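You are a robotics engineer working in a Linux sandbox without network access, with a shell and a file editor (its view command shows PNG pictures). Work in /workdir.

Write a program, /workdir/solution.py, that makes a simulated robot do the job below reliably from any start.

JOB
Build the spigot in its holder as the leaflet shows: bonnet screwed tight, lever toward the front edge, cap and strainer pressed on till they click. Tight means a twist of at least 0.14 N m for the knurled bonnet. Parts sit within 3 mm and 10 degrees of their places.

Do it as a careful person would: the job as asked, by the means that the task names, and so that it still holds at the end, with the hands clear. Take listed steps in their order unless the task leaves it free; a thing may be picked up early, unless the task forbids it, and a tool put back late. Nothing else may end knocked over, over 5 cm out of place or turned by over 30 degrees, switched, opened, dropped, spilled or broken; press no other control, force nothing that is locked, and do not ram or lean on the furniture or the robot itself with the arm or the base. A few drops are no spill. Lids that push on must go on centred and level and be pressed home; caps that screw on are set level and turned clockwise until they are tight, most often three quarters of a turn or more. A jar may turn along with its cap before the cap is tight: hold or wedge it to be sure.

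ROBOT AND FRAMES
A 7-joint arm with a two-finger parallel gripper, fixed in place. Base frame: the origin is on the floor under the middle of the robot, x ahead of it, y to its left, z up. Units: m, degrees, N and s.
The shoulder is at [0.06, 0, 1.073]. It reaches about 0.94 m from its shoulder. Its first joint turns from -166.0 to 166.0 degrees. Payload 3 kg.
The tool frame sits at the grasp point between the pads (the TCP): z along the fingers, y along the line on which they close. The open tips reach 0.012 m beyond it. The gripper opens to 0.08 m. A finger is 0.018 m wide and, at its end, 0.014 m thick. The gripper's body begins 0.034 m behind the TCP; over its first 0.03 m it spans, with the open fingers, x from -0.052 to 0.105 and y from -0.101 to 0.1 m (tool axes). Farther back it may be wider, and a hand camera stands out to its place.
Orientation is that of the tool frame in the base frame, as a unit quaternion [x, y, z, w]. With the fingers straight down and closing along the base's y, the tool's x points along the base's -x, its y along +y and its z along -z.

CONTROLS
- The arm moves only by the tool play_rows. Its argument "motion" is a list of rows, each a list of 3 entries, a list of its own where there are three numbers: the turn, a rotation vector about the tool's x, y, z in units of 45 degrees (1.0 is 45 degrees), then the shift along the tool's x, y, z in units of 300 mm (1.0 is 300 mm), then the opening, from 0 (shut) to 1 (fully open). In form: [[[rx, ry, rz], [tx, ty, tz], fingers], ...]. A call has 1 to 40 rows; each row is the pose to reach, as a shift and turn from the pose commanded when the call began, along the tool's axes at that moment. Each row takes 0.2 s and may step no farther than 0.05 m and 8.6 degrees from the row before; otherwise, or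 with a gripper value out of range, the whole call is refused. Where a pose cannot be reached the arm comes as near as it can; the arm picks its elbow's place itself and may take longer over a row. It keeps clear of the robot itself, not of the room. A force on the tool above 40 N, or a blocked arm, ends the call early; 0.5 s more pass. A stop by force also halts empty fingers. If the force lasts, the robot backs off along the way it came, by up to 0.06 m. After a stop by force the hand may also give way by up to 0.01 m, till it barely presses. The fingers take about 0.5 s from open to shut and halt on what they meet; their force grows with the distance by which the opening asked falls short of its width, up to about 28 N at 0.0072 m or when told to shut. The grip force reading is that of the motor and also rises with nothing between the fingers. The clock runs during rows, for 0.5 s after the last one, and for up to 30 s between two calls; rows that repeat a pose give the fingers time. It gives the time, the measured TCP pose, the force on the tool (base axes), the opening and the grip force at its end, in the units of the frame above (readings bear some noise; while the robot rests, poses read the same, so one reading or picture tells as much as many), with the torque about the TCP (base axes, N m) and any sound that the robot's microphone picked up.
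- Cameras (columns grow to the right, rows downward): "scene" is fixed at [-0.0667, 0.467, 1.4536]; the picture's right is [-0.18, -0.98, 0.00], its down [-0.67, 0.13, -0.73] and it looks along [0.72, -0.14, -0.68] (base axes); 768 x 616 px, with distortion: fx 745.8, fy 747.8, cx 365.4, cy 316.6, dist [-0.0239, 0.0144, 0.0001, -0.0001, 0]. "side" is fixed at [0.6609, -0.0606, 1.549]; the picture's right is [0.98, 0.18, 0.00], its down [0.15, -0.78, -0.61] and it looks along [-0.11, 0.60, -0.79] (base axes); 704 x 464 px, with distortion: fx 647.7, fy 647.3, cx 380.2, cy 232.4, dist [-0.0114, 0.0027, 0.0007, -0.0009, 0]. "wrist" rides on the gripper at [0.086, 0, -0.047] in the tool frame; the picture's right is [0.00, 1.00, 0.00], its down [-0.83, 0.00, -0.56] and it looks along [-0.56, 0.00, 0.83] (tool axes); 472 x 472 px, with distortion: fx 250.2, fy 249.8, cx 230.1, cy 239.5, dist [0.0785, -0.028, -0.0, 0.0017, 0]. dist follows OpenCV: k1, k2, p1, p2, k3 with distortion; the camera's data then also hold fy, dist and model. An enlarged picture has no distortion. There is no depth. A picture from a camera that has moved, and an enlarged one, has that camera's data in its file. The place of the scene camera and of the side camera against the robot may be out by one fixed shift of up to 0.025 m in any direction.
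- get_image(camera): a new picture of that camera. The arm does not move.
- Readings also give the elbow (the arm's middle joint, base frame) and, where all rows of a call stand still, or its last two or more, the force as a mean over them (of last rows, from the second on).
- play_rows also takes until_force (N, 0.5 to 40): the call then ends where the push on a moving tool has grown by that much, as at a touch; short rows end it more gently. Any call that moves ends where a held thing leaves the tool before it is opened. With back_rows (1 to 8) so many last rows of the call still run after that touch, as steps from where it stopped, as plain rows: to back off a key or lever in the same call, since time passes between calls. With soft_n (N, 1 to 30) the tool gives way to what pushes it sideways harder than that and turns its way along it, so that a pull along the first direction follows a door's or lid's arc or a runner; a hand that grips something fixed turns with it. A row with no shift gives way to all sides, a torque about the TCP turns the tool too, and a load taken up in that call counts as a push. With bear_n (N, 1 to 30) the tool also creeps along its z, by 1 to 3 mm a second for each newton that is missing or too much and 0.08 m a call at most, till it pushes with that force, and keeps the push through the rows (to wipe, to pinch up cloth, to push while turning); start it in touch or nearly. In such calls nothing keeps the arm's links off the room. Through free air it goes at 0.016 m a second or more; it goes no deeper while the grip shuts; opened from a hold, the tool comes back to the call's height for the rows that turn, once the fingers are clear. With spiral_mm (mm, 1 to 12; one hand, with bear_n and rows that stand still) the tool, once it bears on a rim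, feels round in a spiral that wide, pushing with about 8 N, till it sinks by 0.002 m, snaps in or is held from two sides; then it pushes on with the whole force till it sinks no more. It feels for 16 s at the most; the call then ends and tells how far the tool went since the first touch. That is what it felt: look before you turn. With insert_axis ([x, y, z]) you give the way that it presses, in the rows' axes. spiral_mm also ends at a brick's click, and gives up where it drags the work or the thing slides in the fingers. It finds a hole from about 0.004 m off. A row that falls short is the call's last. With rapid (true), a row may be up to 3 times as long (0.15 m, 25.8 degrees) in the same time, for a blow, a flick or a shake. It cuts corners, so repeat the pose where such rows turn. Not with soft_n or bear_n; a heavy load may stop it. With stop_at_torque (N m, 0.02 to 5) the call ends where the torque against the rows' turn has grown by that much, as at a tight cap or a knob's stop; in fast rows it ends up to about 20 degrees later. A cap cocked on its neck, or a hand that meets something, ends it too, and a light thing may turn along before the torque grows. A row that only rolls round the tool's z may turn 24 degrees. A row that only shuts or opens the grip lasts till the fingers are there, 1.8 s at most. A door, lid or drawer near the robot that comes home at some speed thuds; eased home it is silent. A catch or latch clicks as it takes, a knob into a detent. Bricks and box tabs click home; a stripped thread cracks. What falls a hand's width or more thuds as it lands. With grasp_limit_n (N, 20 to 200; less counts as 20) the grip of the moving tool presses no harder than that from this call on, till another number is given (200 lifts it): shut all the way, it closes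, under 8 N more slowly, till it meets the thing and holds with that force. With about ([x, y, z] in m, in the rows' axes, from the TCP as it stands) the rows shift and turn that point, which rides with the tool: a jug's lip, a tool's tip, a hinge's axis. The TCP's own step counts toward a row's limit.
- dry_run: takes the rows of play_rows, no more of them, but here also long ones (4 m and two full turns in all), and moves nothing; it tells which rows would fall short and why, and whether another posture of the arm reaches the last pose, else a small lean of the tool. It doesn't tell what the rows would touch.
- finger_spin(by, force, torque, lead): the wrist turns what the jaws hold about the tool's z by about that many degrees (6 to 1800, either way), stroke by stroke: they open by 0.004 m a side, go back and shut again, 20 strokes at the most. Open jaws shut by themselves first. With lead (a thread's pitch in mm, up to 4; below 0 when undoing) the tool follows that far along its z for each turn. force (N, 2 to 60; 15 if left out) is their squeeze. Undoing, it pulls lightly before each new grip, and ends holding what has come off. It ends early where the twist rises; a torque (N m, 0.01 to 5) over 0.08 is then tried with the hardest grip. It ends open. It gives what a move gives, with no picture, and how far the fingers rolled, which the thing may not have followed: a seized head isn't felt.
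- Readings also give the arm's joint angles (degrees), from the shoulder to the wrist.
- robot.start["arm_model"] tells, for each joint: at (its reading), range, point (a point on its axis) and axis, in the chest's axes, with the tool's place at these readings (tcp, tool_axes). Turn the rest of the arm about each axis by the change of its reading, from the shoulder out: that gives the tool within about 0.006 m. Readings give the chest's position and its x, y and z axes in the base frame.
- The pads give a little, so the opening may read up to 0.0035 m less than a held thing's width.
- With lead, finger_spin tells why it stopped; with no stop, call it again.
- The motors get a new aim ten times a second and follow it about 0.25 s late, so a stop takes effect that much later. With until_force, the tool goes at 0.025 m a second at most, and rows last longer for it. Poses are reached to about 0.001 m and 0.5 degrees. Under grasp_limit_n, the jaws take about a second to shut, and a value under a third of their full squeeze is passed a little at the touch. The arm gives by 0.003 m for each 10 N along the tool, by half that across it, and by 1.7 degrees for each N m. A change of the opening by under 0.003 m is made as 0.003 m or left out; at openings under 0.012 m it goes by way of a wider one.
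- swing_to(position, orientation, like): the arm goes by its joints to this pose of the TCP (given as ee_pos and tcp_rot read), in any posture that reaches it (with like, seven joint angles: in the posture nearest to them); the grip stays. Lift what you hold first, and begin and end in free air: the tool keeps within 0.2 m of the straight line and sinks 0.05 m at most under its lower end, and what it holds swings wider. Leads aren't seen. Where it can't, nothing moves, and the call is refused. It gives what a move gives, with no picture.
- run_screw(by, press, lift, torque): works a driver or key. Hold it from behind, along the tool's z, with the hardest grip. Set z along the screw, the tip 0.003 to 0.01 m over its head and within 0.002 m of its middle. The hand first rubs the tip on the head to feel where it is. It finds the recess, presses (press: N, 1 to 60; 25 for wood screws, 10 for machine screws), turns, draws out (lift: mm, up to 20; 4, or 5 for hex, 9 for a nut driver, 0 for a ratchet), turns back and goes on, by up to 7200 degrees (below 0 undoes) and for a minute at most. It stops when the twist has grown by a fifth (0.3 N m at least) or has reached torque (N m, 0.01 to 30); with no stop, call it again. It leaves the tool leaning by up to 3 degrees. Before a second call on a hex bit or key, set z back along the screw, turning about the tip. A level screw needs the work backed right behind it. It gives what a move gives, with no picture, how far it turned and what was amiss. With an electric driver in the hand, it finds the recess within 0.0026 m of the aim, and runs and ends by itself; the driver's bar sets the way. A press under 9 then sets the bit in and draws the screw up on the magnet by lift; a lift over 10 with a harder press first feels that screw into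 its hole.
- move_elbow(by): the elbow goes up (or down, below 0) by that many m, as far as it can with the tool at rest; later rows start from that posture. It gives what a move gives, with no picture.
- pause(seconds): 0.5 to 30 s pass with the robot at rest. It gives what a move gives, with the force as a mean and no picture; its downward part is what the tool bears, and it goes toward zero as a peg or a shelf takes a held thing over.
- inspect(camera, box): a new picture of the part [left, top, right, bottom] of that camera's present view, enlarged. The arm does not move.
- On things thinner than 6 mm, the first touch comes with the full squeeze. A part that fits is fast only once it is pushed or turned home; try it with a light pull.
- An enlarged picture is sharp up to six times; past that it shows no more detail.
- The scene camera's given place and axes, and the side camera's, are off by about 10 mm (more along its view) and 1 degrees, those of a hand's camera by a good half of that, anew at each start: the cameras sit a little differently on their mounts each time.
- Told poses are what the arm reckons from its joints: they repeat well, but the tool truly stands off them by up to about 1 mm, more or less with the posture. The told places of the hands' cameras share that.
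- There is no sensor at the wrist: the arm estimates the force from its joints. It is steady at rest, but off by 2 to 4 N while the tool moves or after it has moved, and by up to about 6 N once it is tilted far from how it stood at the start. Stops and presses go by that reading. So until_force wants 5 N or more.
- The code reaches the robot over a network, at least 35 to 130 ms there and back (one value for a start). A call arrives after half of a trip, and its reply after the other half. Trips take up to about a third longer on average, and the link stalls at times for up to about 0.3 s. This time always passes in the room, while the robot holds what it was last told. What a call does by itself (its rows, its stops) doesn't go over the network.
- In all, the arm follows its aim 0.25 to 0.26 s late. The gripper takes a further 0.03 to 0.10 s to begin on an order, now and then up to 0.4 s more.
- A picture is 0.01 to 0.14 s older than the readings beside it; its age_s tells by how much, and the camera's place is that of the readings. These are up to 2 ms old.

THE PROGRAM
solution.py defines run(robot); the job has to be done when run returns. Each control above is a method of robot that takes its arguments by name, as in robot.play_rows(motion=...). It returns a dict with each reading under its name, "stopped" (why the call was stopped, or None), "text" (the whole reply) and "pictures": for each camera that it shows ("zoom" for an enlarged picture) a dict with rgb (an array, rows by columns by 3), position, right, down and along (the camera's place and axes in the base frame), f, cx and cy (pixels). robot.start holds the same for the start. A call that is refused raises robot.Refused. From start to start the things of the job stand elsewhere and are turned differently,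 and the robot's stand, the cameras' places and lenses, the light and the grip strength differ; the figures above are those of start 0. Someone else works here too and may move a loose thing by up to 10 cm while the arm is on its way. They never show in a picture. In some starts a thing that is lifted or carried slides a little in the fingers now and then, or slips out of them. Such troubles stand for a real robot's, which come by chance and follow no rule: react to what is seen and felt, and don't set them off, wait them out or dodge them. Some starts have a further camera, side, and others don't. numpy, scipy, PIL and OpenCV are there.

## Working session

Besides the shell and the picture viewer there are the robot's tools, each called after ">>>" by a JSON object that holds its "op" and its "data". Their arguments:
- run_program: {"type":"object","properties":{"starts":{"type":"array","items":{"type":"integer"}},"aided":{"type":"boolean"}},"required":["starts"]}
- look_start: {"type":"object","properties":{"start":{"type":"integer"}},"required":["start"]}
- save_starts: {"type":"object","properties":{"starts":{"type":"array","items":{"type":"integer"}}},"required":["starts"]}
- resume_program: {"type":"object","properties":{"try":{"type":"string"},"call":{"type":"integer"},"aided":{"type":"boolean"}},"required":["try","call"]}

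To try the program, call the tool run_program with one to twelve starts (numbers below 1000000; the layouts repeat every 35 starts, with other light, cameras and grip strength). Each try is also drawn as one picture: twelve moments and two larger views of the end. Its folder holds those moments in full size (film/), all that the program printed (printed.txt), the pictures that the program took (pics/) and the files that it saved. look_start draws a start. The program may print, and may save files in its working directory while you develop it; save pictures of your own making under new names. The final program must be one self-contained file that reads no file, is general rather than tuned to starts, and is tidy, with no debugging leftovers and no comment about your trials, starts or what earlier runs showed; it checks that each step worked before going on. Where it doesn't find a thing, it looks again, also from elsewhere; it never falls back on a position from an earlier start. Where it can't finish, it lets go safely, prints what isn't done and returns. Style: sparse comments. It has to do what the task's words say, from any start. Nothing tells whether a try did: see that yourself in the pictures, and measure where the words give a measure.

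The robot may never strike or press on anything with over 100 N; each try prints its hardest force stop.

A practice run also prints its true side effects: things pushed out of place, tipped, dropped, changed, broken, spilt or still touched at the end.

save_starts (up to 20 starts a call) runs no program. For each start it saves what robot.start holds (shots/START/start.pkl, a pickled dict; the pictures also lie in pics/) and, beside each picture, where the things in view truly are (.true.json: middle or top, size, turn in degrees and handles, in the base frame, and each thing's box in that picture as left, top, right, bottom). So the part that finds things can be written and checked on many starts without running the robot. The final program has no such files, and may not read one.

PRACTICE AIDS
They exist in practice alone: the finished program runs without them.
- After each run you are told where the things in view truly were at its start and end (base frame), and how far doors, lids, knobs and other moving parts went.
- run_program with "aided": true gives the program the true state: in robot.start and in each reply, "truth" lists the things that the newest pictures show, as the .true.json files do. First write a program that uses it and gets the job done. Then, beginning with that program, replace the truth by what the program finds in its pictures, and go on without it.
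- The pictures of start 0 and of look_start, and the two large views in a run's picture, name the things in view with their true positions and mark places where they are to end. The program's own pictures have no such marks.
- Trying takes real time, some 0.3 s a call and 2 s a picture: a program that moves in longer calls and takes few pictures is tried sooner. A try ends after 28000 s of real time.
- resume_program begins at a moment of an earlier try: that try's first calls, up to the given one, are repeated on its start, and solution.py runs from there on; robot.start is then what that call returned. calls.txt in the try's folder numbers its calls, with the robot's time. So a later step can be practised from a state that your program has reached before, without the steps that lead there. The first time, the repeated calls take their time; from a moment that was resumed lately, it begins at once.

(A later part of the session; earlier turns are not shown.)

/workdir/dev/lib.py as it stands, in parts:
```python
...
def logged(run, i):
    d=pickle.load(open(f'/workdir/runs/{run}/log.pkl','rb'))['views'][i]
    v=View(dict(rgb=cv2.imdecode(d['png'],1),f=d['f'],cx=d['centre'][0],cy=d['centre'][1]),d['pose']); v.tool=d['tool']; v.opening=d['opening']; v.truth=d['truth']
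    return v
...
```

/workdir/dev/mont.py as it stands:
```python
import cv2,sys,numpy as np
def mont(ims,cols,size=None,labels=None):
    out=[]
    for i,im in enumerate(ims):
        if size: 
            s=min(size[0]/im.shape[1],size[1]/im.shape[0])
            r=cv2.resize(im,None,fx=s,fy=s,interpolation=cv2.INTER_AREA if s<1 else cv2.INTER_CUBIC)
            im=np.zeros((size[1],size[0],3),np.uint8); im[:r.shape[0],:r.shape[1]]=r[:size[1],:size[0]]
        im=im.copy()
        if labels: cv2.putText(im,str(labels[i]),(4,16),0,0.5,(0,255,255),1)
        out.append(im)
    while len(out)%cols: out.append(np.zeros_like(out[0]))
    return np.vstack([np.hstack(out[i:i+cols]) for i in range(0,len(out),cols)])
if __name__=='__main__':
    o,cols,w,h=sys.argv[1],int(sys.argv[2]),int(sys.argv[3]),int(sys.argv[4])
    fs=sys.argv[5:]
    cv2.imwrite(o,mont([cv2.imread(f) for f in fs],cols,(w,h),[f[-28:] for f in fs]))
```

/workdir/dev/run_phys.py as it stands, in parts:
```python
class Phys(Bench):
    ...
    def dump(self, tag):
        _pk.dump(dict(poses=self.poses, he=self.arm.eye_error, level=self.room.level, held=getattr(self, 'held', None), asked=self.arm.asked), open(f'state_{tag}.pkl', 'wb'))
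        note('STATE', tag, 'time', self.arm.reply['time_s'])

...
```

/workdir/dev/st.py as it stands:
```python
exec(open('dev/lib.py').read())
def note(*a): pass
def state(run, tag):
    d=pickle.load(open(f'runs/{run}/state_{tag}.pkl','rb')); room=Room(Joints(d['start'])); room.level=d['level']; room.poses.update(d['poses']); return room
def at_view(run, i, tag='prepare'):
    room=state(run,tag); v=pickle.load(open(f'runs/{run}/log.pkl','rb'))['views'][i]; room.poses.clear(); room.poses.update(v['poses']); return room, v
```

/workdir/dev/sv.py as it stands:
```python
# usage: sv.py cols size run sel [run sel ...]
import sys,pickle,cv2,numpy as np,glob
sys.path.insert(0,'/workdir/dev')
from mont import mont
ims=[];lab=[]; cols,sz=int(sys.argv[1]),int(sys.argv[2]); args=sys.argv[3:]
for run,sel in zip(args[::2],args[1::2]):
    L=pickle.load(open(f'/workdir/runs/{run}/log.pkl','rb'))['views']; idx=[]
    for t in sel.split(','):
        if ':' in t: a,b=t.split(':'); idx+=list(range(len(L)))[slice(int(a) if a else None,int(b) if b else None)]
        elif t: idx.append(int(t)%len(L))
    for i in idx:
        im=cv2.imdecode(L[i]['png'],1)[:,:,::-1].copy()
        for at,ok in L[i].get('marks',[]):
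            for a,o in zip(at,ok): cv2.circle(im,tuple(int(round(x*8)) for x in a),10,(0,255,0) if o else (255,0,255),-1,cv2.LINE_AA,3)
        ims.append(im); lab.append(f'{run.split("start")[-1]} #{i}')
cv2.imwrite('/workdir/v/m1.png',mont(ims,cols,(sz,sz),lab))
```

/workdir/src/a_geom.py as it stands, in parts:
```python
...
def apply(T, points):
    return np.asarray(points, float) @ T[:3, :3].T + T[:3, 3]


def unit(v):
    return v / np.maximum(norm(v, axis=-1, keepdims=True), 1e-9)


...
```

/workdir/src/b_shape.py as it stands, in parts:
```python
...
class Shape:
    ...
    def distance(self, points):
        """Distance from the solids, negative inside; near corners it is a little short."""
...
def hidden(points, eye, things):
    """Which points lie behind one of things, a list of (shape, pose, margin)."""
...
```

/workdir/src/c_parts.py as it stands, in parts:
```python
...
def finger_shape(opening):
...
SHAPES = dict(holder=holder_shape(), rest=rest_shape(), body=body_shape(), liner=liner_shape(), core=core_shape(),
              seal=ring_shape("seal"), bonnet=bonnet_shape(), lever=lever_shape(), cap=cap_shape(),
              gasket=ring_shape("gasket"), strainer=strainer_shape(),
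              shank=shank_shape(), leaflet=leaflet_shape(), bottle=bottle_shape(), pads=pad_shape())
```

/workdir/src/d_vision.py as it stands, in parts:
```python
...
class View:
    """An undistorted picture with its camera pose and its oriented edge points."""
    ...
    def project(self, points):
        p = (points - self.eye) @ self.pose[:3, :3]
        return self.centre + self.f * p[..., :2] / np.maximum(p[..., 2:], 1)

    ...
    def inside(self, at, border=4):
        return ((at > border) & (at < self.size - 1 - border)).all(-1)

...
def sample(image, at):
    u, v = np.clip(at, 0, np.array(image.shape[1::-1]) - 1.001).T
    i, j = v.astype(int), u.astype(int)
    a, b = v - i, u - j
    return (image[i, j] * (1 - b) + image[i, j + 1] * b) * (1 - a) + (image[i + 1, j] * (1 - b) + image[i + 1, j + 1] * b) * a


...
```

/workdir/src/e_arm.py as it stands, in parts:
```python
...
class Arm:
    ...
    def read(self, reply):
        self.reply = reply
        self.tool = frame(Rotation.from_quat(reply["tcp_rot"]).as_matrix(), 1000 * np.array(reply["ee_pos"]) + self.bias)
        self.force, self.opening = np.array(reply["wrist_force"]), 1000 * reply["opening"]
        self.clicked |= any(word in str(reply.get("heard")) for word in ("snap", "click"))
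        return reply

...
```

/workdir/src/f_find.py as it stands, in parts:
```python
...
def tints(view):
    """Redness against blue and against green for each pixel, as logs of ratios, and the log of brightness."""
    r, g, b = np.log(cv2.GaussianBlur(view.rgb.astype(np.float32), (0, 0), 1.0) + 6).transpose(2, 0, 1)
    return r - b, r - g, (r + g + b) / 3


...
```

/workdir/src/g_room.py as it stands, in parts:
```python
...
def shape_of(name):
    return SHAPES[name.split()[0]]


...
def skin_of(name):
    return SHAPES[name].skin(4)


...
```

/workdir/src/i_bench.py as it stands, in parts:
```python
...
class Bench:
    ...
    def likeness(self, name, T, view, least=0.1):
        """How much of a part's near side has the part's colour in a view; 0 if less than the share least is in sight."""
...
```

```bash
cd /workdir; grep -n -E "hemmed|strainer|gasket|rest|FAILED|no route|DONE|AGAIN|stopped|heard" runs/047_start25/notes.txt | sed 's/stopped: stopped in row \([0-9]*\): the force.*as far along as the tool got/STOP row \1/' | cut -c1-175 | sed -n '1,90p'
```

```text
4:c10 rest [565.4 670.2 739.0 | z 0.000 0.000 1.000 yaw 17.2] 0.86
5:c11 seal on rest [-0.06 56.01 14.66 | -1.5 -0.1 -0.0] 0.80 #6
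6:c12 gasket on rest [-0.5 0.5 21.9 | z 1.000 0.001 -0.013 yaw 180.0] 0.54 #7
7:c13 strainer on rest [-15.6 -56.4 18.0 | z 0.999 0.001 -0.051 yaw -180.0] 0.72 #8
24:c37 hemmed in seal
34:c58 hemmed in strainer
35:c58 strainer plan lean 7 roll -146 G [-7.2 0.0 11.7 | z 0.985 -0.000 0.174 yaw 180.0] 23.00
37:c62 strainer lies [565.0 612.1 756.8 | z 0.952 0.300 -0.062 yaw -162.7] 0.59 change [0.32 0.94 -1.85 | -0.3 0.6 -0.0] #30
38:c62 strainer plan lean 6 roll -147 G [-7.2 0.0 11.7 | z 0.985 -0.000 0.174 yaw 180.0] 23.00
40:c65 strainer lies [565.0 612.0 756.7 | z 0.952 0.303 -0.047 yaw -162.7] 0.60 change [0.15 0.00 -0.06 | -0.1 -0.9 -0.0] #31
42:c69 strainer set down at [-33.1 -112.8 11.5 | z -0.495 -0.869 -0.000 yaw 148.7] settles [-33.1 -112.8 11.5 | z -0.495 -0.869 -0.000 yaw 148.7]
44:c73    STOP row 8 [-1.2, 2.8, -0.8]
45:c75 DONE prepare
61:c98 DONE body
74:c115    STOP row 9 [-1.8, 1.7, 1.7]
114:c159    stopped: stopped in row 2: the force on the tool passed its limit at 40 N (the readings are from after the stop); the commanded pose is now the measured one [-1.0,
120:c164 DONE liner
138:c187 DONE core
145:c193    STOP row 4 [-0.7, 1.9, 2.7]
146:c194 AGAIN the fingers met something beside the seal
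189:c243 DONE seal
210:c272    spin the twist at the wrist rose to the torque asked for 351.00 5 [434.3 603.8 821.3 | z -0.008 0.009 -1.000 yaw -99.9] , 1.0, 0.0], [0.0, 0.0, 1.0]]; stops so far
215:c277 DONE bonnet
229:c297    STOP row 9 [-1.6, 3.2, 3.1]
258:c331 DONE lever
286:c367    heard snap in play_rows
293:c372 DONE cap
294:c372 gasket plan lean 29 roll -140 G [-7.2 0.0 4.2 | z 0.866 0.000 -0.500 yaw 180.0] 31.80
296:c375 gasket lies [562.8 669.0 760.8 | z -0.954 -0.300 0.006 yaw -162.2] 0.68 change [0.08 0.97 2.34 | -0.2 0.4 0.0] #158
297:c375 gasket plan lean 30 roll -140 G [-6.3 0.0 3.6 | z 0.866 0.000 -0.500 yaw 180.0] 31.80
299:c378 gasket lies [562.5 669.0 760.5 | z -0.953 -0.302 0.005 yaw -161.5] 0.70 change [0.29 -0.16 0.27 | -0.1 0.1 0.0] #159
300:c380    stopped: stopped in row 2: the held thing left the tool; the commanded pose is now the measured one [-0.6, 2.8, -2.4]
302:c383 gasket deliver lean 36 roll 43 drop 20.0
304:c388 gasket set down at [-160.0 -145.0 15.8 | z 0.109 -0.994 -0.000 yaw 6.3] settles [-160.0 -145.0 15.8 | z 0.109 -0.994 -0.000 yaw 6.3]
306:c393    STOP row 6 [1.6, 5.5, 0.1]
307:c395 AGAIN the gasket would not go in
308:c395 gasket plan lean 22 roll -37 G [-4.4 1.2 1.6 | z 0.908 -0.243 -0.342 yaw -15.0] 31.80
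310:c399 gasket lies [276.5 458.1 754.6 | z 0.057 -0.998 -0.020 yaw 14.4] 0.13 change [0.32 2.67 1.70 | 2.8 0.8 0.0] #163
311:c399 AGAIN the gasket is not where it was
312:c404 rest [275.1 471.4 738.4 | z 0.000 0.000 1.000 yaw 95.0] 0.70
313:c405 gasket on rest [-0.2 0.2 21.7 | z 1.000 -0.001 0.009 yaw -0.0] 0.91 #166
314:c406 strainer on rest [-23.2 -56.7 17.9 | z 0.999 -0.001 -0.045 yaw -180.0] 0.63 #167
319:c414 examined gasket [-158.73 -133.29 -0.36 | 0.0 0.0 0.3] [274.3 471.0 760.5 | z -0.082 0.997 -0.012 yaw -66.7] 0.65 #168
320:c414 gasket plan lean 19 roll -33 G [-6.9 0.0 2.5 | z 0.940 -0.000 -0.342 yaw -0.0] 31.80
322:c417 gasket lies [274.1 471.3 760.9 | z 0.096 -0.995 -0.004 yaw 50.0] 0.72 change [-0.41 -0.20 -0.35 | -0.8 0.9 0.0] #171
323:c417 gasket plan lean 20 roll -34 G [-6.9 0.0 2.5 | z 0.940 -0.000 -0.342 yaw -0.0] 31.80
325:c420 gasket lies [274.5 471.0 761.2 | z 0.092 -0.996 0.004 yaw -42.6] 0.79 change [-0.30 0.33 0.39 | 0.2 -0.5 -0.0] #172
327:c424 gasket deliver lean 21 roll -128 drop 20.0
334:c436 gasket inserted [0.06 -0.15 19.09 | -0.1 1.5 -0.0] [1.6, 3.0, 0.7] False
337:c441 gasket on base [-0.7 0.1 20.3 | z 0.006 -0.007 1.000 yaw -175.6] 0.81 #182
338:c441 gasket press lean 20 roll 51
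355:c464 gasket on base [-1.0 0.1 -0.4 | z 0.003 0.007 1.000 yaw -175.6] 0.78 #187
356:c464 gasket felt -0.01 seen -0.43
357:c464    truth [('body', [0.433, 0.605, 0.792], 0.0, 0), ('gasket', [0.463, 0.605, 0.793], -93.0, 90)]
358:c464 DONE gasket
359:c464 strainer plan lean 13 roll -33 G [-8.2 0.0 14.4 | z 0.985 0.000 -0.174 yaw 180.0] 23.00
361:c468 strainer lies [333.4 452.7 756.6 | z -0.054 0.996 -0.066 yaw -86.7] 0.08 change [-0.19 0.37 -0.64 | 1.9 1.2 0.1] #188
362:c468 AGAIN the strainer is not where it was
363:c473 rest [274.8 472.4 738.4 | z 0.000 0.000 1.000 yaw 94.9] 0.74
364:c474 strainer on rest [-23.9 -58.0 17.7 | z 1.000 0.002 -0.016 yaw 179.9] 0.62 #191
369:c482 examined strainer [-100.12 -137.36 -0.44 | 0.0 0.0 0.3] None 0.45
370:c482 strainer plan lean 21 roll -31 G [-7.8 0.0 15.8 | z 0.940 0.000 -0.342 yaw 180.0] 23.00
372:c485 strainer lies [334.6 452.5 756.1 | z -0.071 0.997 -0.009 yaw -84.4] 0.11 change [0.05 0.09 -1.00 | 0.9 -0.4 -0.0] #195
373:c485 AGAIN the strainer is not where it was
374:c490 rest [274.7 472.3 738.4 | z 0.000 0.000 1.000 yaw 94.9] 0.73
375:c491 strainer on rest [-23.8 -57.9 17.7 | z 1.000 -0.001 -0.019 yaw -180.0] 0.62 #198
380:c499 examined strainer [-100.30 -137.39 -0.44 | 0.0 0.0 0.3] None 0.45
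381:c499 strainer plan lean 21 roll -31 G [-7.8 0.0 15.8 | z 0.940 0.000 -0.342 yaw 180.0] 23.00
383:c502 strainer lies [335.2 452.6 756.0 | z -0.112 0.994 -0.014 yaw -84.1] 0.08 change [0.09 -0.71 -0.99 | -1.6 -0.3 -0.0] #202
384:c502 AGAIN the strainer is not where it was
385:c507 rest [274.9 472.5 738.3 | z 0.000 0.000 1.000 yaw 94.9] 0.73
386:c508 strainer on rest [-23.8 -57.9 17.7 | z 1.000 0.001 -0.019 yaw 179.9] 0.63 #205
391:c516 examined strainer [-100.22 -137.26 -0.44 | 0.0 0.0 0.3] None 0.45
392:c516 strainer plan lean 21 roll -31 G [-7.8 0.0 15.8 | z 0.940 0.000 -0.342 yaw 180.0] 23.00
394:c519 strainer lies [334.9 452.6 755.8 | z -0.087 0.996 -0.002 yaw -87.8] 0.12 change [0.26 -0.23 -1.03 | -0.1 -1.0 0.0] #209
395:c519 AGAIN the strainer is not where it was
396:c524 rest [274.9 472.4 738.3 | z 0.000 0.000 1.000 yaw 94.9] 0.75
397:c525 strainer on rest [-23.9 -58.0 17.7 | z 1.000 0.001 -0.017 yaw 179.9] 0.62 #212
402:c533 examined strainer [-100.06 -137.35 -0.44 | 0.0 0.0 0.3] None 0.45
403:c533 strainer plan lean 21 roll -31 G [-7.8 0.0 15.8 | z 0.940 0.000 -0.342 yaw 180.0] 23.00
405:c536 strainer lies [335.3 452.4 756.0 | z -0.095 0.995 -0.001 yaw -83.3] 0.13 change [0.02 -0.47 -1.14 | -0.5 -0.9 -0.0] #216
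406:c536 AGAIN the strainer is not where it was
407:c541 rest [274.7 472.4 738.3 | z 0.000 0.000 1.000 yaw 94.9] 0.75
408:c542 strainer on rest [-23.8 -57.9 17.7 | z 1.000 -0.001 -0.018 yaw -180.0] 0.62 #219
411:c547 FAILED Traceback (most recent call last):
439:    if stopped := self.follow(poses[k:k + 10]):
442:    stopped = self.play(poses[k:k + 20] + poses[-1:] * (k + 20 >= len(poses)), **options)
```

View /workdir/runs/047_start25/film.png

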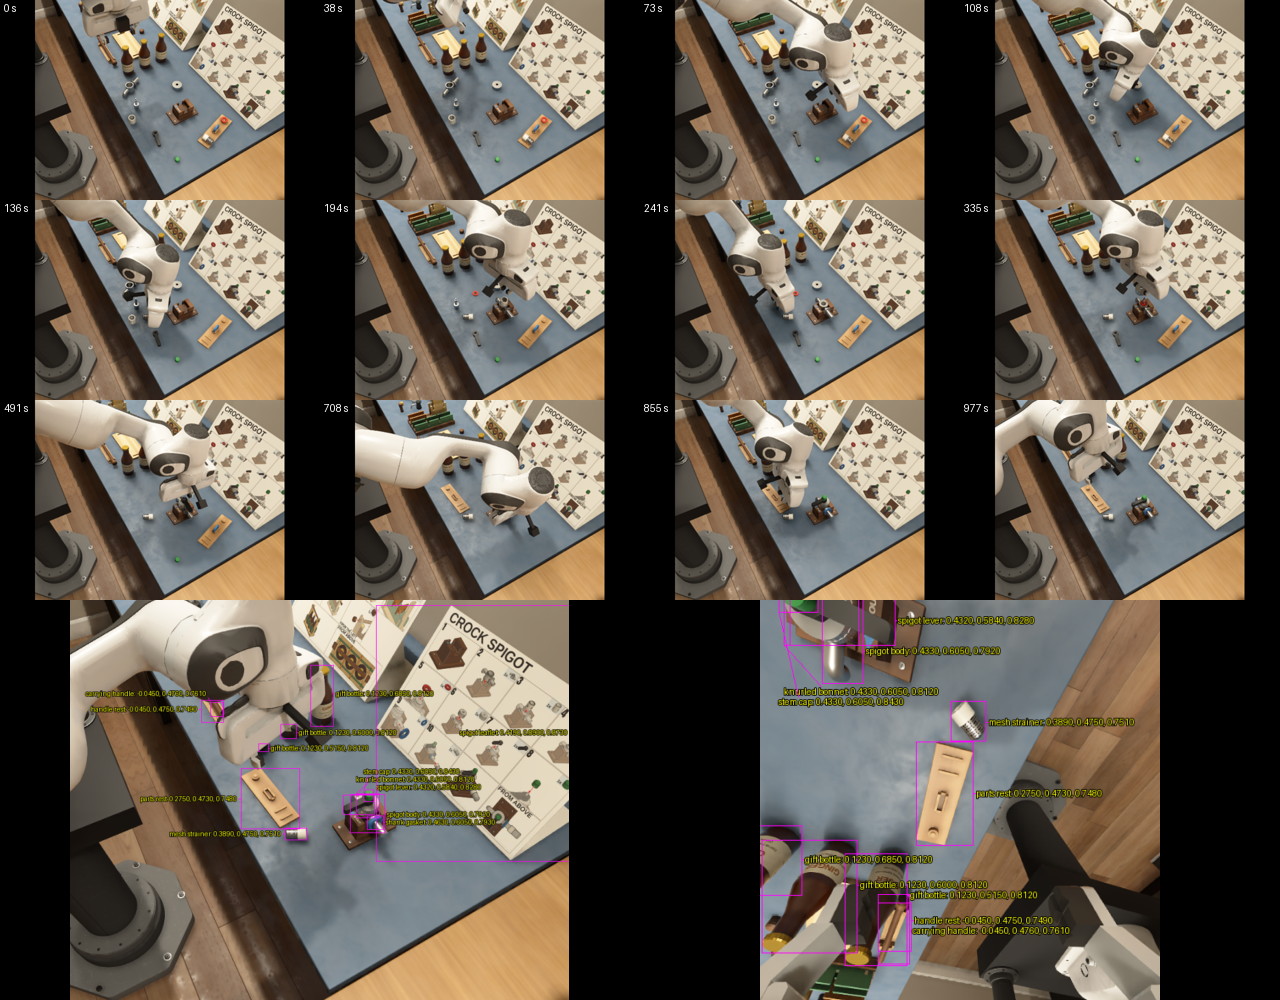

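```bash
cd /workdir; sed -n '294,307p' runs/047_start25/notes.txt | cut -c1-200; python3 dev/sv.py 4 380 047_start25 159:163; grep -n "play_rows" runs/047_start25/calls.txt | sed -n '1,2p' | cut -c1-200; sed -n '379,383p' runs/047_start25/calls.txt | cut -c1-300
```

```text
c372 gasket plan lean 29 roll -140 G [-7.2 0.0 4.2 | z 0.866 0.000 -0.500 yaw 180.0] 31.80
c375    stayed 0.16 [-0.0, 0.1, -0.2] moved 0.67 [0.1, 1.0, 2.3]
c375 gasket lies [562.8 669.0 760.8 | z -0.954 -0.300 0.006 yaw -162.2] 0.68 change [0.08 0.97 2.34 | -0.2 0.4 0.0] #158
c375 gasket plan lean 30 roll -140 G [-6.3 0.0 3.6 | z 0.866 0.000 -0.500 yaw 180.0] 31.80
c378    stayed 0.71 [0.2, -0.2, 0.2] moved 0.71 [0.2, -0.2, 0.2]
c378 gasket lies [562.5 669.0 760.5 | z -0.953 -0.302 0.005 yaw -161.5] 0.70 change [0.29 -0.16 0.27 | -0.1 0.1 0.0] #159
c380    stopped: stopped in row 2: the held thing left the tool; the commanded pose is now the measured one [-0.6, 2.8, -2.4]
c383 in hand [0.3 -0.1 7.5 | z -0.863 0.006 -0.505 yaw -179.8] 0.69 change [0.0, 0.1, 0.1] [0.1, -0.4, 0.0] open 27.30 23.90 #160
c383 gasket deliver lean 36 roll 43 drop 20.0
c388 in hand [-7.9 -2.4 13.6 | z -0.565 -0.070 -0.822 yaw -179.8] 0.53 change [-8.2, -2.3, 6.2] [-3.0, -25.1, 3.2] open 33.30 17.90 #161
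c388 gasket set down at [-160.0 -145.0 15.8 | z 0.109 -0.994 -0.000 yaw 6.3] settles [-160.0 -145.0 15.8 | z 0.109 -0.994 -0.000 yaw 6.3]
c392 in hand [-7.9 -2.3 13.5 | z -0.557 -0.070 -0.827 yaw -179.8] 0.63 change [0.0, 0.0, -0.1] [0.0, -0.5, -0.0] open 33.30 18.00 #162
c393    stopped: stopped in row 6: the force on the tool changed by as much as was asked; the commanded pose now lies on the row's line, as far along as the tool got [1.6, 5.5, 0.1]
c395 AGAIN the gasket would not go in
1:1 1.2 s play_rows
3:3 5.8 s play_rows
379 565.4 s play_rows
380 566.5 s play_rows
381 567.5 s play_rows
382 569.0 s play_rows
383 569.1 s inspect
```

View /workdir/v/m1.png

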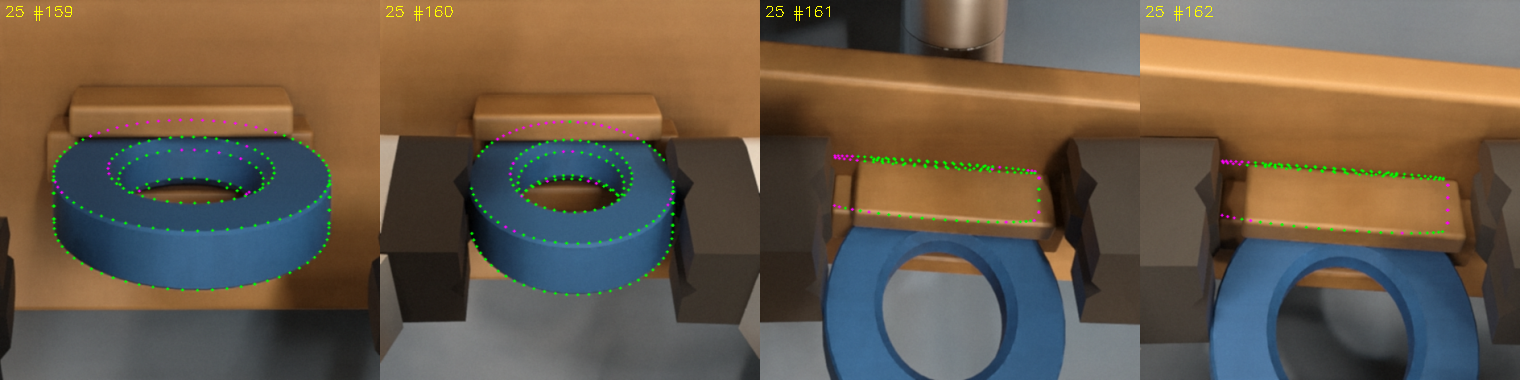

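```bash
cd /workdir; for d in runs/04[1-7]_start*; do grep -A14 "gasket plan" $d/notes.txt 2>/dev/null | grep -E "gasket plan|in hand|held thing" | awk -v d=$(basename $d) '/plan/{p=$5" "$9" "$10" "$11} /held thing/{h="LEFT"} /in hand/{if(!s){print d,p,$(NF-3),$(NF-2),$(NF-1),h; s=1}}'; done; grep -c "held thing left" runs/04[1-7]_start*/notes.txt | grep -v ":0"; grep -h -B3 -A2 "held thing left" runs/04[57]_start*/notes.txt | cut -c1-140 | head -60
```

```text
041_start0 21 [-7.8 0.0 2.8 open 30.00 3.40 
041_start1 15 [-15.4 15.1 0.0 open 5.50 44.80 
041_start3 19 [-7.9 -2.1 1.4 open 29.30 4.90 LEFT
042_start10 15 [-15.4 15.1 0.0 open 5.40 33.70 
042_start11 11 [-6.7 0.0 1.2 open 29.90 3.60 LEFT
042_start5 20 [-7.8 0.0 2.8 open 30.10 2.00 LEFT
042_start7 0 [-9.0 18.6 0.0 open 5.60 23.60 
042_start8 20 [-3.1 0.0 1.1 open 25.70 17.60 LEFT
043_start0 1 [-9.0 -18.6 0.0 open 5.60 28.30 
043_start1 0 [-11.9 18.6 -0.0 open 5.50 45.20 
043_start12 0 [-9.0 -18.6 0.0 open 5.60 27.20 
043_start13 1 [-9.0 18.6 0.0 open 5.80 28.10 
043_start3 0 [-9.0 18.6 0.0 open 5.50 40.80 
043_start5 15 [-3.9 -20.3 0.0 open 5.80 23.00 
043_start7 1 [-9.0 18.6 0.0 open 5.60 23.80 
043_start9 0 [-10.5 18.6 0.0 open 5.80 23.70 
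044_start12 0 [-11.9 18.6 0.0 open 5.60 27.00 
044_start13 11 [-7.2 0.0 1.3 open 30.20 4.00 
044_start15 30 [-2.8 23.1 0.0 open 5.30 30.70 
044_start6 15 [-3.9 20.3 0.0 open 5.50 33.50 
044_start8 20 [-7.8 0.0 2.8 open 30.40 3.50 
044_start9 15 [-8.7 21.6 0.0 open 5.50 23.90 
045_start16 0 [-10.5 19.4 0.0 open 5.60 40.10 
045_start17 25 [-7.5 2.0 2.8 open 30.00 2.20 
045_start18 0 [-9.0 19.4 0.0 open 5.60 36.10 
045_start19 0 [-13.0 19.4 0.0 open 5.60 33.40 
045_start2 0 [-9.0 19.4 0.0 open 5.40 40.40 
045_start8 30 [-18.8 11.6 0.0 open 5.50 25.80 
047_start21 15 [-16.5 15.7 0.0 open 5.30 45.10 
047_start22 21 [-7.0 0.0 -2.2 open 30.20 2.60 LEFT
047_start25 30 [-6.3 0.0 3.6 open 27.30 23.90 LEFT
047_start4 30 [-20.0 -10.9 -0.0 open 5.60 24.40 
runs/041_start3/notes.txt:1
runs/041_start4/notes.txt:7
runs/042_start10/notes.txt:1
runs/042_start11/notes.txt:1
runs/042_start5/notes.txt:1
runs/042_start6/notes.txt:1
runs/042_start8/notes.txt:3
runs/044_start13/notes.txt:1
runs/044_start4/notes.txt:1
runs/045_start17/notes.txt:3
runs/045_start2/notes.txt:1
runs/045_start8/notes.txt:1
runs/047_start22/notes.txt:1
runs/047_start23/notes.txt:1
runs/047_start24/notes.txt:1
runs/047_start25/notes.txt:1
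c420 gasket plan lean 25 roll -99 G [0.7 2.6 14.0 | z 0.109 0.408 -0.906 yaw -105.0] 31.80
c423    stayed 0.81 [-0.1, -0.3, 0.5] moved 0.82 [-0.1, -0.5, 0.6]
c423 gasket lies [658.8 447.5 742.7 | z -0.001 0.001 1.000 yaw 54.5] 0.81 change [-0.14 -0.34 0.51 | 0.0 0.1 -0.1] #198
c425    stopped: stopped in row 2: the held thing left the tool; the commanded pose is now the measured one [0.1, -0.1, 0.1]
c427 in hand [8.7 -0.2 11.2 | z -0.426 -0.001 -0.905 yaw -180.0] 0.85 change [0.0, 0.4, -0.5] [0.2, 0.2, -0.1] open 29.10 3.60 #199
c427 gasket set down at [-160.0 -145.0 3.0 | z 0.001 -0.000 1.000 yaw 79.8] settles [-160.0 -145.0 3.0 | z 0.001 -0.000 1.000 yaw 79.8]
--
c456 gasket plan lean 1 roll -35 G [-0.0 0.0 10.9 | z 0.000 -0.000 -1.000 yaw 120.0] 31.80
c459    stayed 0.82 [-0.0, -0.1, -0.0] moved 0.82 [-0.0, -0.1, -0.0]
c459 gasket lies [426.7 359.4 742.2 | z 0.002 0.008 1.000 yaw 139.4] 0.82 change [0.03 -0.14 -0.05 | -0.1 -0.2 -0.5] #210
c461    stopped: stopped in row 2: the held thing left the tool; the commanded pose is now the measured one [1.1, -0.5, 0.5]
c462 AGAIN the gasket has left the fingers
c465 rest [743.31 492.46 739.58 | 0.0 0.0 -5.8] 0.90
--
c475 gasket plan lean 0 roll 37 G [0.0 0.0 10.9 | z -0.000 -0.000 -1.000 yaw 90.0] 31.80
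c478    stayed 0.75 [0.0, 0.6, 1.0] moved 0.78 [0.1, -0.0, 0.5]
c478 gasket lies [426.1 358.5 742.7 | z 0.012 0.001 1.000 yaw 96.9] 0.76 change [0.02 0.57 0.99 | 0.2 0.0 -0.3] #219
c480    stopped: stopped in row 2: the held thing left the tool; the commanded pose is now the measured one [0.4, -1.0, -1.1]
c482 in hand [0.1 -0.1 10.2 | z -0.010 -0.005 -1.000 yaw 179.9] 0.78 change [-0.0, -0.3, -0.4] [-0.2, 0.3, -0.1] open 29.40 3.50 #220
c482 gasket set down at [-160.0 -145.0 3.0 | z 0.001 -0.000 1.000 yaw 19.9] settles [-160.0 -145.0 3.0 | z 0.001 -0.000 1.000 yaw 19.9]
--
c198 bonnet plan lean 0 roll -73 G [0.0 -0.0 19.5 | z -0.000 0.000 -1.000 yaw -45.0] 42.00
c201    stayed 0.83 [0.3, -0.0, -0.1] moved 0.83 [0.3, -0.0, -0.1]
c201 bonnet lies [371.19 575.55 740.04 | 0.0 -0.0 -0.3] 0.83 change [0.30 -0.07 -0.10 | -0.1 -0.2 -0.0] #87
c204    stopped: stopped in row 5: the held thing left the tool; the commanded pose is now the measured one [0.5, -1.8, -1.3]
c204 AGAIN the bonnet has left the fingers
c207 spot [-20.00 115.00 14.00 | -0.0 0.1 0.0] bonnet 0.86 #89
--
c412 in hand [-12.6 0.1 8.2 | z 1.000 0.007 -0.023 yaw -1.6] 0.59 change [0.2, -0.0, -0.1] [-0.0, 0.3, -0.0] open 22.00 26.20 #189
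c413    again holder [-0.00 0.31 -0.57 | 0.0 0.0 -0.0] 0.49 #190
c414    again body [0.04 0.11 0.00 | 0.0 -0.0 -0.5] 0.33 #191
c415    stopped: stopped in row 3: the held thing left the tool; the commanded pose is now the measured one [-1.0, -1.9, -0.3]
c415 AGAIN the strainer has left the fingers
c417    again holder [0.07 -0.17 0.15 | 0.0 0.0 -0.0] 0.74 #192
--
c326 gasket plan lean 21 roll 49 G [-7.0 0.0 -2.2 | z 0.940 -0.000 -0.342 yaw -0.0] 31.80
c329    stayed 0.84 [0.1, 0.1, 0.4] moved 0.84 [0.1, 0.1, 0.4]
c329 gasket lies [888.4 -89.6 761.4 | z -0.615 0.788 0.009 yaw 119.1] 0.83 change [0.06 0.08 0.36 | 0.1 -1.5 -0.1] #136
c331    stopped: stopped in row 2: the held thing left the tool; the commanded pose is now the measured one [-2.2, -1.0, 0.5]
c334 in hand [4.6 -0.1 6.0 | z 0.944 -0.006 -0.328 yaw 179.4] 0.72 change [-0.0, -0.1, -0.1] [-0.0, -2.3, -0.7] open 30.20 2.60 #137
c334 gasket deliver lean 27 roll -152 drop 20.0
--
c295 in hand [-0.2 0.1 13.8 | z 0.004 -0.003 -1.000 yaw -105.1] 0.84 change [-0.1, -0.0, -0.0] [-0.1, -0.2, -0.0] open 16.00 36.90 #132
c295 cap deliver lean 0 roll -38 drop 1.5
c296    heard thud in play_rows
c296    stopped: stopped in row 8: the held thing left the tool; the commanded pose is now the measured one [-1.7, 0.2, -0.6]
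c296 AGAIN the cap has left the fingers
c300 spot [70.00 -135.00 14.00 | -0.0 0.0 0.6] cap 0.84 #134
--
c37 body lies [218.5 371.4 739.9 | z -0.001 -0.002 1.000 yaw -15.5] 0.73 change [-0.11 0.10 0.22 | 0.1 -0.0 -0.1] #21
c41 in hand [-0.2 -0.5 35.8 | z 0.005 0.006 -1.000 yaw -29.9] 0.76 change [-0.4, -0.1, -0.0] [0.2, -0.5, 0.1] open 33.70 27.60 #22
c41 body deliver lean 0 roll -83 drop 0.0
c42    stopped: stopped in row 7: the held thing left the tool; the commanded pose is now the measured one [2.4, -0.7, 0.2]
c42 AGAIN the body has left the fingers
c43    heard thud, thud in play_rows
--
c375 gasket plan lean 30 roll -140 G [-6.3 0.0 3.6 | z 0.866 0.000 -0.500 yaw 180.0] 31.80
c378    stayed 0.71 [0.2, -0.2, 0.2] moved 0.71 [0.2, -0.2, 0.2]
c378 gasket lies [562.5 669.0 760.5 | z -0.953 -0.302 0.005 yaw -161.5] 0.70 change [0.29 -0.16 0.27 | -0.1 0.1 0.0] #159
c380    stopped: stopped in row 2: the held thing left the tool; the commanded pose is now the measured one [-0.6, 2.8, -2.4]
```

```bash
cd /workdir; python3 dev/sv.py 4 380 047_start25 167,191,8,188; cat > dev/t44.py <<'E'
exec(open('dev/st.py').read())
class B(Bench):
    def __init__(s): pass
b=B(); d=pickle.load(open('runs/047_start25/state_gasket.pkl','rb')); b.bench=d['bench']; T=d['poses']['strainer']
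v=logged('047_start25',167); v.screens=[(SHAPES['rest'],d['poses']['rest'],-0.1)]
print(b.bench,b.likeness('strainer',T,v,0.4))
pts=apply(T,skin_of('strainer')); t=np.transpose([sample(c,v.project(pts)) for c in tints(v)[:2]])-b.bench[:2]; print(np.percentile(t,[10,25,50,75,90],axis=0).round(2))
E
python3 dev/t44.py
```

```text
[-0.04718073 -0.02955966  4.7801921 ] 0.8070175438596491
[[0.68 0.3 ]
 [0.69 0.3 ]
 [0.71 0.31]
 [0.72 0.32]
 [0.76 0.33]]
```

View /workdir/v/m1.png

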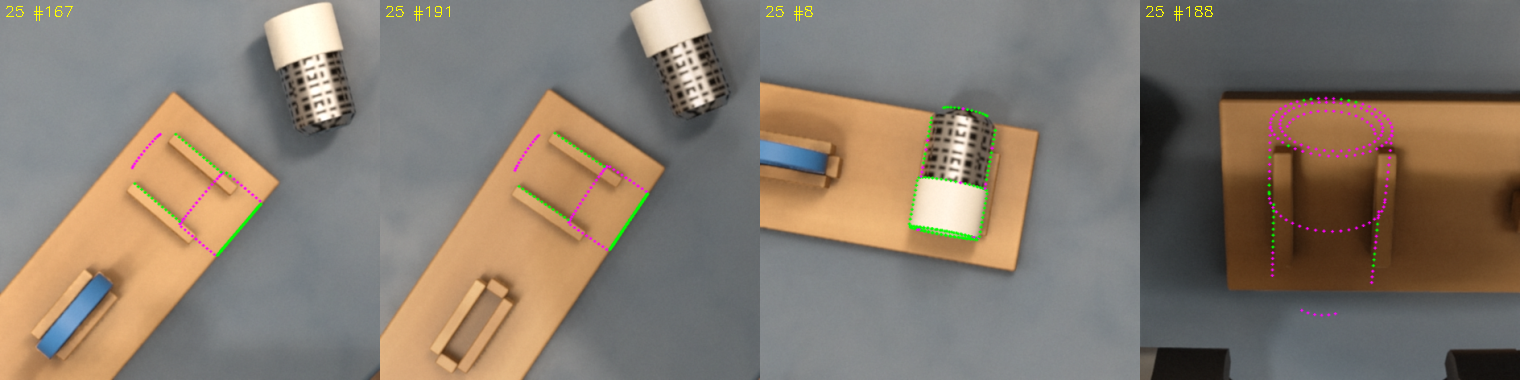

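```bash
cd /workdir; cat > dev/t44.py <<'E'
exec(open('dev/st.py').read())
import re
out=[]
for run in sorted(glob.glob('runs/04[3-7]_start*')):
    run=run[5:]
    try: L=pickle.load(open(f'runs/{run}/log.pkl','rb'))['views']; d=pickle.load(open(f'runs/{run}/state_prepare.pkl','rb')); bench=d['bench']
    except Exception as e: continue
    for line in open(f'runs/{run}/notes.txt'):
        m=re.match(r'c\d+ (\w+) (lies|on base|on rest) \[.*?\] ([\d.]+).*#(\d+)',line)
        if not m or float(m[3])<0.45: continue
        n,i=m[1],int(m[4])
        if i+1>=len(L) or n not in (L[i+1]['poses'] or {}): continue
        T=L[i+1]['poses'][n]; e=L[i]
        v=View.__new__(View); v.rgb=cv2.imdecode(e['png'],1); v.f,v.centre,v.pose=e['f'],e['centre'],e['pose']; v.size=np.array(v.rgb.shape[1::-1])
        shape=SHAPES[n]; pts=apply(T,skin_of(n))
        facing=shape.distance(apply(inv(T),pts-unit(v.eye-pts)))<-0.4
        scr=[(finger_shape(e['opening']),e['tool'],0.3),(shape,T,-0.3)]+[(shape_of(o),P,-0.1) for o,P in L[i+1]['poses'].items() if o!=n and norm((P-T)[:3,3])<120]
        pts=pts[facing]; pts=pts[v.inside(v.project(pts))&~hidden(pts,v.eye,scr)]
        if len(pts)<10: continue
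        tt=tints(v)[:2]; t=np.transpose([sample(c,v.project(pts)) for c in tt])-bench[:2]
        wood=None
        if m[2]=='on rest' and n=='gasket':
            wood=np.median(np.transpose([sample(c,v.project(apply(L[i+1]['poses']['rest'],[(x,y,5) for x in(-18,18) for y in (-25,0,25)]))) for c in tt]),0)-bench[:2]
        out.append((run,i,n,m[2],float(m[3]),t,wood,bench))
pickle.dump(out,open('v/tints.pkl','wb'))
E
OMP_NUM_THREADS=1 timeout 560 python3 dev/t44.py; cat > dev/t45.py <<'E'
import pickle,numpy as np
out=pickle.load(open('v/tints.pkl','rb')); print(len(out))
print('wood',[(o[0][9:],o[6].round(2).tolist(),o[7][0].round(2)) for o in out if o[6] is not None])
C=dict(seal=(1.5, 1.1), cap=(0.1, -0.3), gasket=(-0.45, -0.25), grey=(0.15, 0.07), wood=(1.3, 0.6))
for label,C in ('old',C),('new',{**C,'wood':(0.95,0.42)}),('new2',{**C,'pale':(0.85,0.37)}):
    print(label)
    for n in 'body liner core seal bonnet lever cap gasket strainer'.split():
        m=[]
        for o in out:
            if o[2]==n:
                c=np.array(list(C))[np.linalg.norm(o[5][:,None]-list(C.values()),axis=2).argmin(1)]; like=np.mean(c==(n if n in C else 'grey'))
                m.append((round(like-np.clip(1.1-o[4],.3,.6),2),o[0][9:],o[1]))
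        m.sort(); print('  ',n,len(m),[(float(a),b,c) for a,b,c in m[:4]])
E
python3 dev/t45.py | sed 's/np.float64//g'
```

```text
578
wood [('12', [0.69, 0.3], (-0.01)), ('13', [0.64, 0.29], (-0.03)), ('15', [0.73, 0.32], (-0.11)), ('4', [0.75, 0.33], (-0.3)), ('6', [0.7, 0.3], (-0.1)), ('8', [0.73, 0.31], (-0.14)), ('9', [0.73, 0.33], (-0.28)), ('16', [0.72, 0.31], (-0.2)), ('17', [0.71, 0.32], (-0.23)), ('18', [0.77, 0.35], (-0.27)), ('19', [0.73, 0.32], (-0.16)), ('2', [0.74, 0.32], (-0.2)), ('4', [0.75, 0.33], (-0.3)), ('8', [0.73, 0.31], (-0.14)), ('20', [0.77, 0.34], (-0.31)), ('21', [0.74, 0.33], (-0.16)), ('22', [0.74, 0.32], (-0.12)), ('23', [0.74, 0.32], (-0.16)), ('24', [0.72, 0.31], (-0.07)), ('25', [0.72, 0.31], (-0.05)), ('25', [0.68, 0.3], (-0.05)), ('4', [0.75, 0.33], (-0.3))]
old
   body 40 [(0.56, '12', 34), (0.56, '16', 28), (0.57, '18', 32), (0.57, '22', 34)]
   liner 77 [(0.49, '15', 53), (0.5, '15', 48), (0.51, '21', 63), (0.53, '2', 54)]
   core 36 [(0.42, '13', 55), (0.45, '2', 55), (0.45, '21', 64), (0.46, '17', 55)]
   seal 81 [(0.3, '18', 84), (0.34, '8', 78), (0.36, '13', 6), (0.42, '8', 78)]
   bonnet 49 [(0.49, '13', 86), (0.57, '25', 97), (0.6, '23', 85), (0.61, '13', 96)]
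   lever 64 [(0.29, '19', 115), (0.4, '12', 141), (0.4, '12', 142), (0.4, '12', 147)]
   cap 52 [(0.4, '8', 142), (0.41, '23', 147), (0.52, '23', 152), (0.55, '23', 142)]
   gasket 88 [(0.11, '18', 168), (0.44, '25', 7), (0.44, '25', 171), (0.47, '21', 7)]
   strainer 91 [(0.09, '25', 212), (0.11, '25', 191), (0.13, '25', 198), (0.17, '25', 219)]
new
   body 40 [(0.5, '12', 34), (0.52, '22', 34), (0.52, '6', 30), (0.52, '8', 33)]
   liner 77 [(0.41, '9', 52), (0.45, '21', 63), (0.49, '15', 53), (0.5, '15', 48)]
   core 36 [(0.42, '13', 55), (0.44, '21', 64), (0.44, '8', 55), (0.45, '2', 55)]
   seal 81 [(0.42, '18', 84), (0.46, '8', 78), (0.5, '25', 96), (0.51, '12', 79)]
   bonnet 49 [(0.49, '13', 86), (0.57, '25', 97), (0.6, '13', 96), (0.6, '23', 85)]
   lever 64 [(0.2, '19', 115), (0.37, '25', 139), (0.4, '12', 141), (0.4, '12', 142)]
   cap 52 [(0.4, '8', 142), (0.41, '23', 147), (0.52, '23', 152), (0.55, '23', 142)]
   gasket 88 [(0.11, '18', 168), (0.44, '25', 7), (0.44, '25', 171), (0.47, '21', 7)]
   strainer 91 [(-0.48, '25', 191), (-0.48, '25', 198), (-0.48, '25', 212), (-0.48, '25', 219)]
new2
   body 40 [(0.47, '12', 34), (0.5, '18', 32), (0.51, '22', 34), (0.51, '8', 33)]
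   liner 77 [(-0.07, '9', 52), (0.09, '21', 63), (0.29, '20', 61), (0.34, '2', 54)]
   core 36 [(0.42, '13', 55), (0.43, '21', 64), (0.44, '8', 55), (0.45, '2', 55)]
   seal 81 [(0.3, '18', 84), (0.34, '8', 78), (0.36, '13', 6), (0.42, '8', 78)]
   bonnet 49 [(0.49, '13', 86), (0.55, '13', 96), (0.57, '25', 97), (0.57, '9', 99)]
   lever 64 [(0.06, '19', 115), (0.21, '25', 139), (0.27, '12', 147), (0.39, '12', 142)]
   cap 52 [(0.4, '8', 142), (0.41, '23', 147), (0.52, '23', 152), (0.55, '23', 142)]
   gasket 88 [(0.11, '18', 168), (0.44, '25', 7), (0.44, '25', 171), (0.47, '21', 7)]
   strainer 91 [(-0.48, '25', 191), (-0.48, '25', 198), (-0.48, '25', 212), (-0.48, '25', 219)]
```

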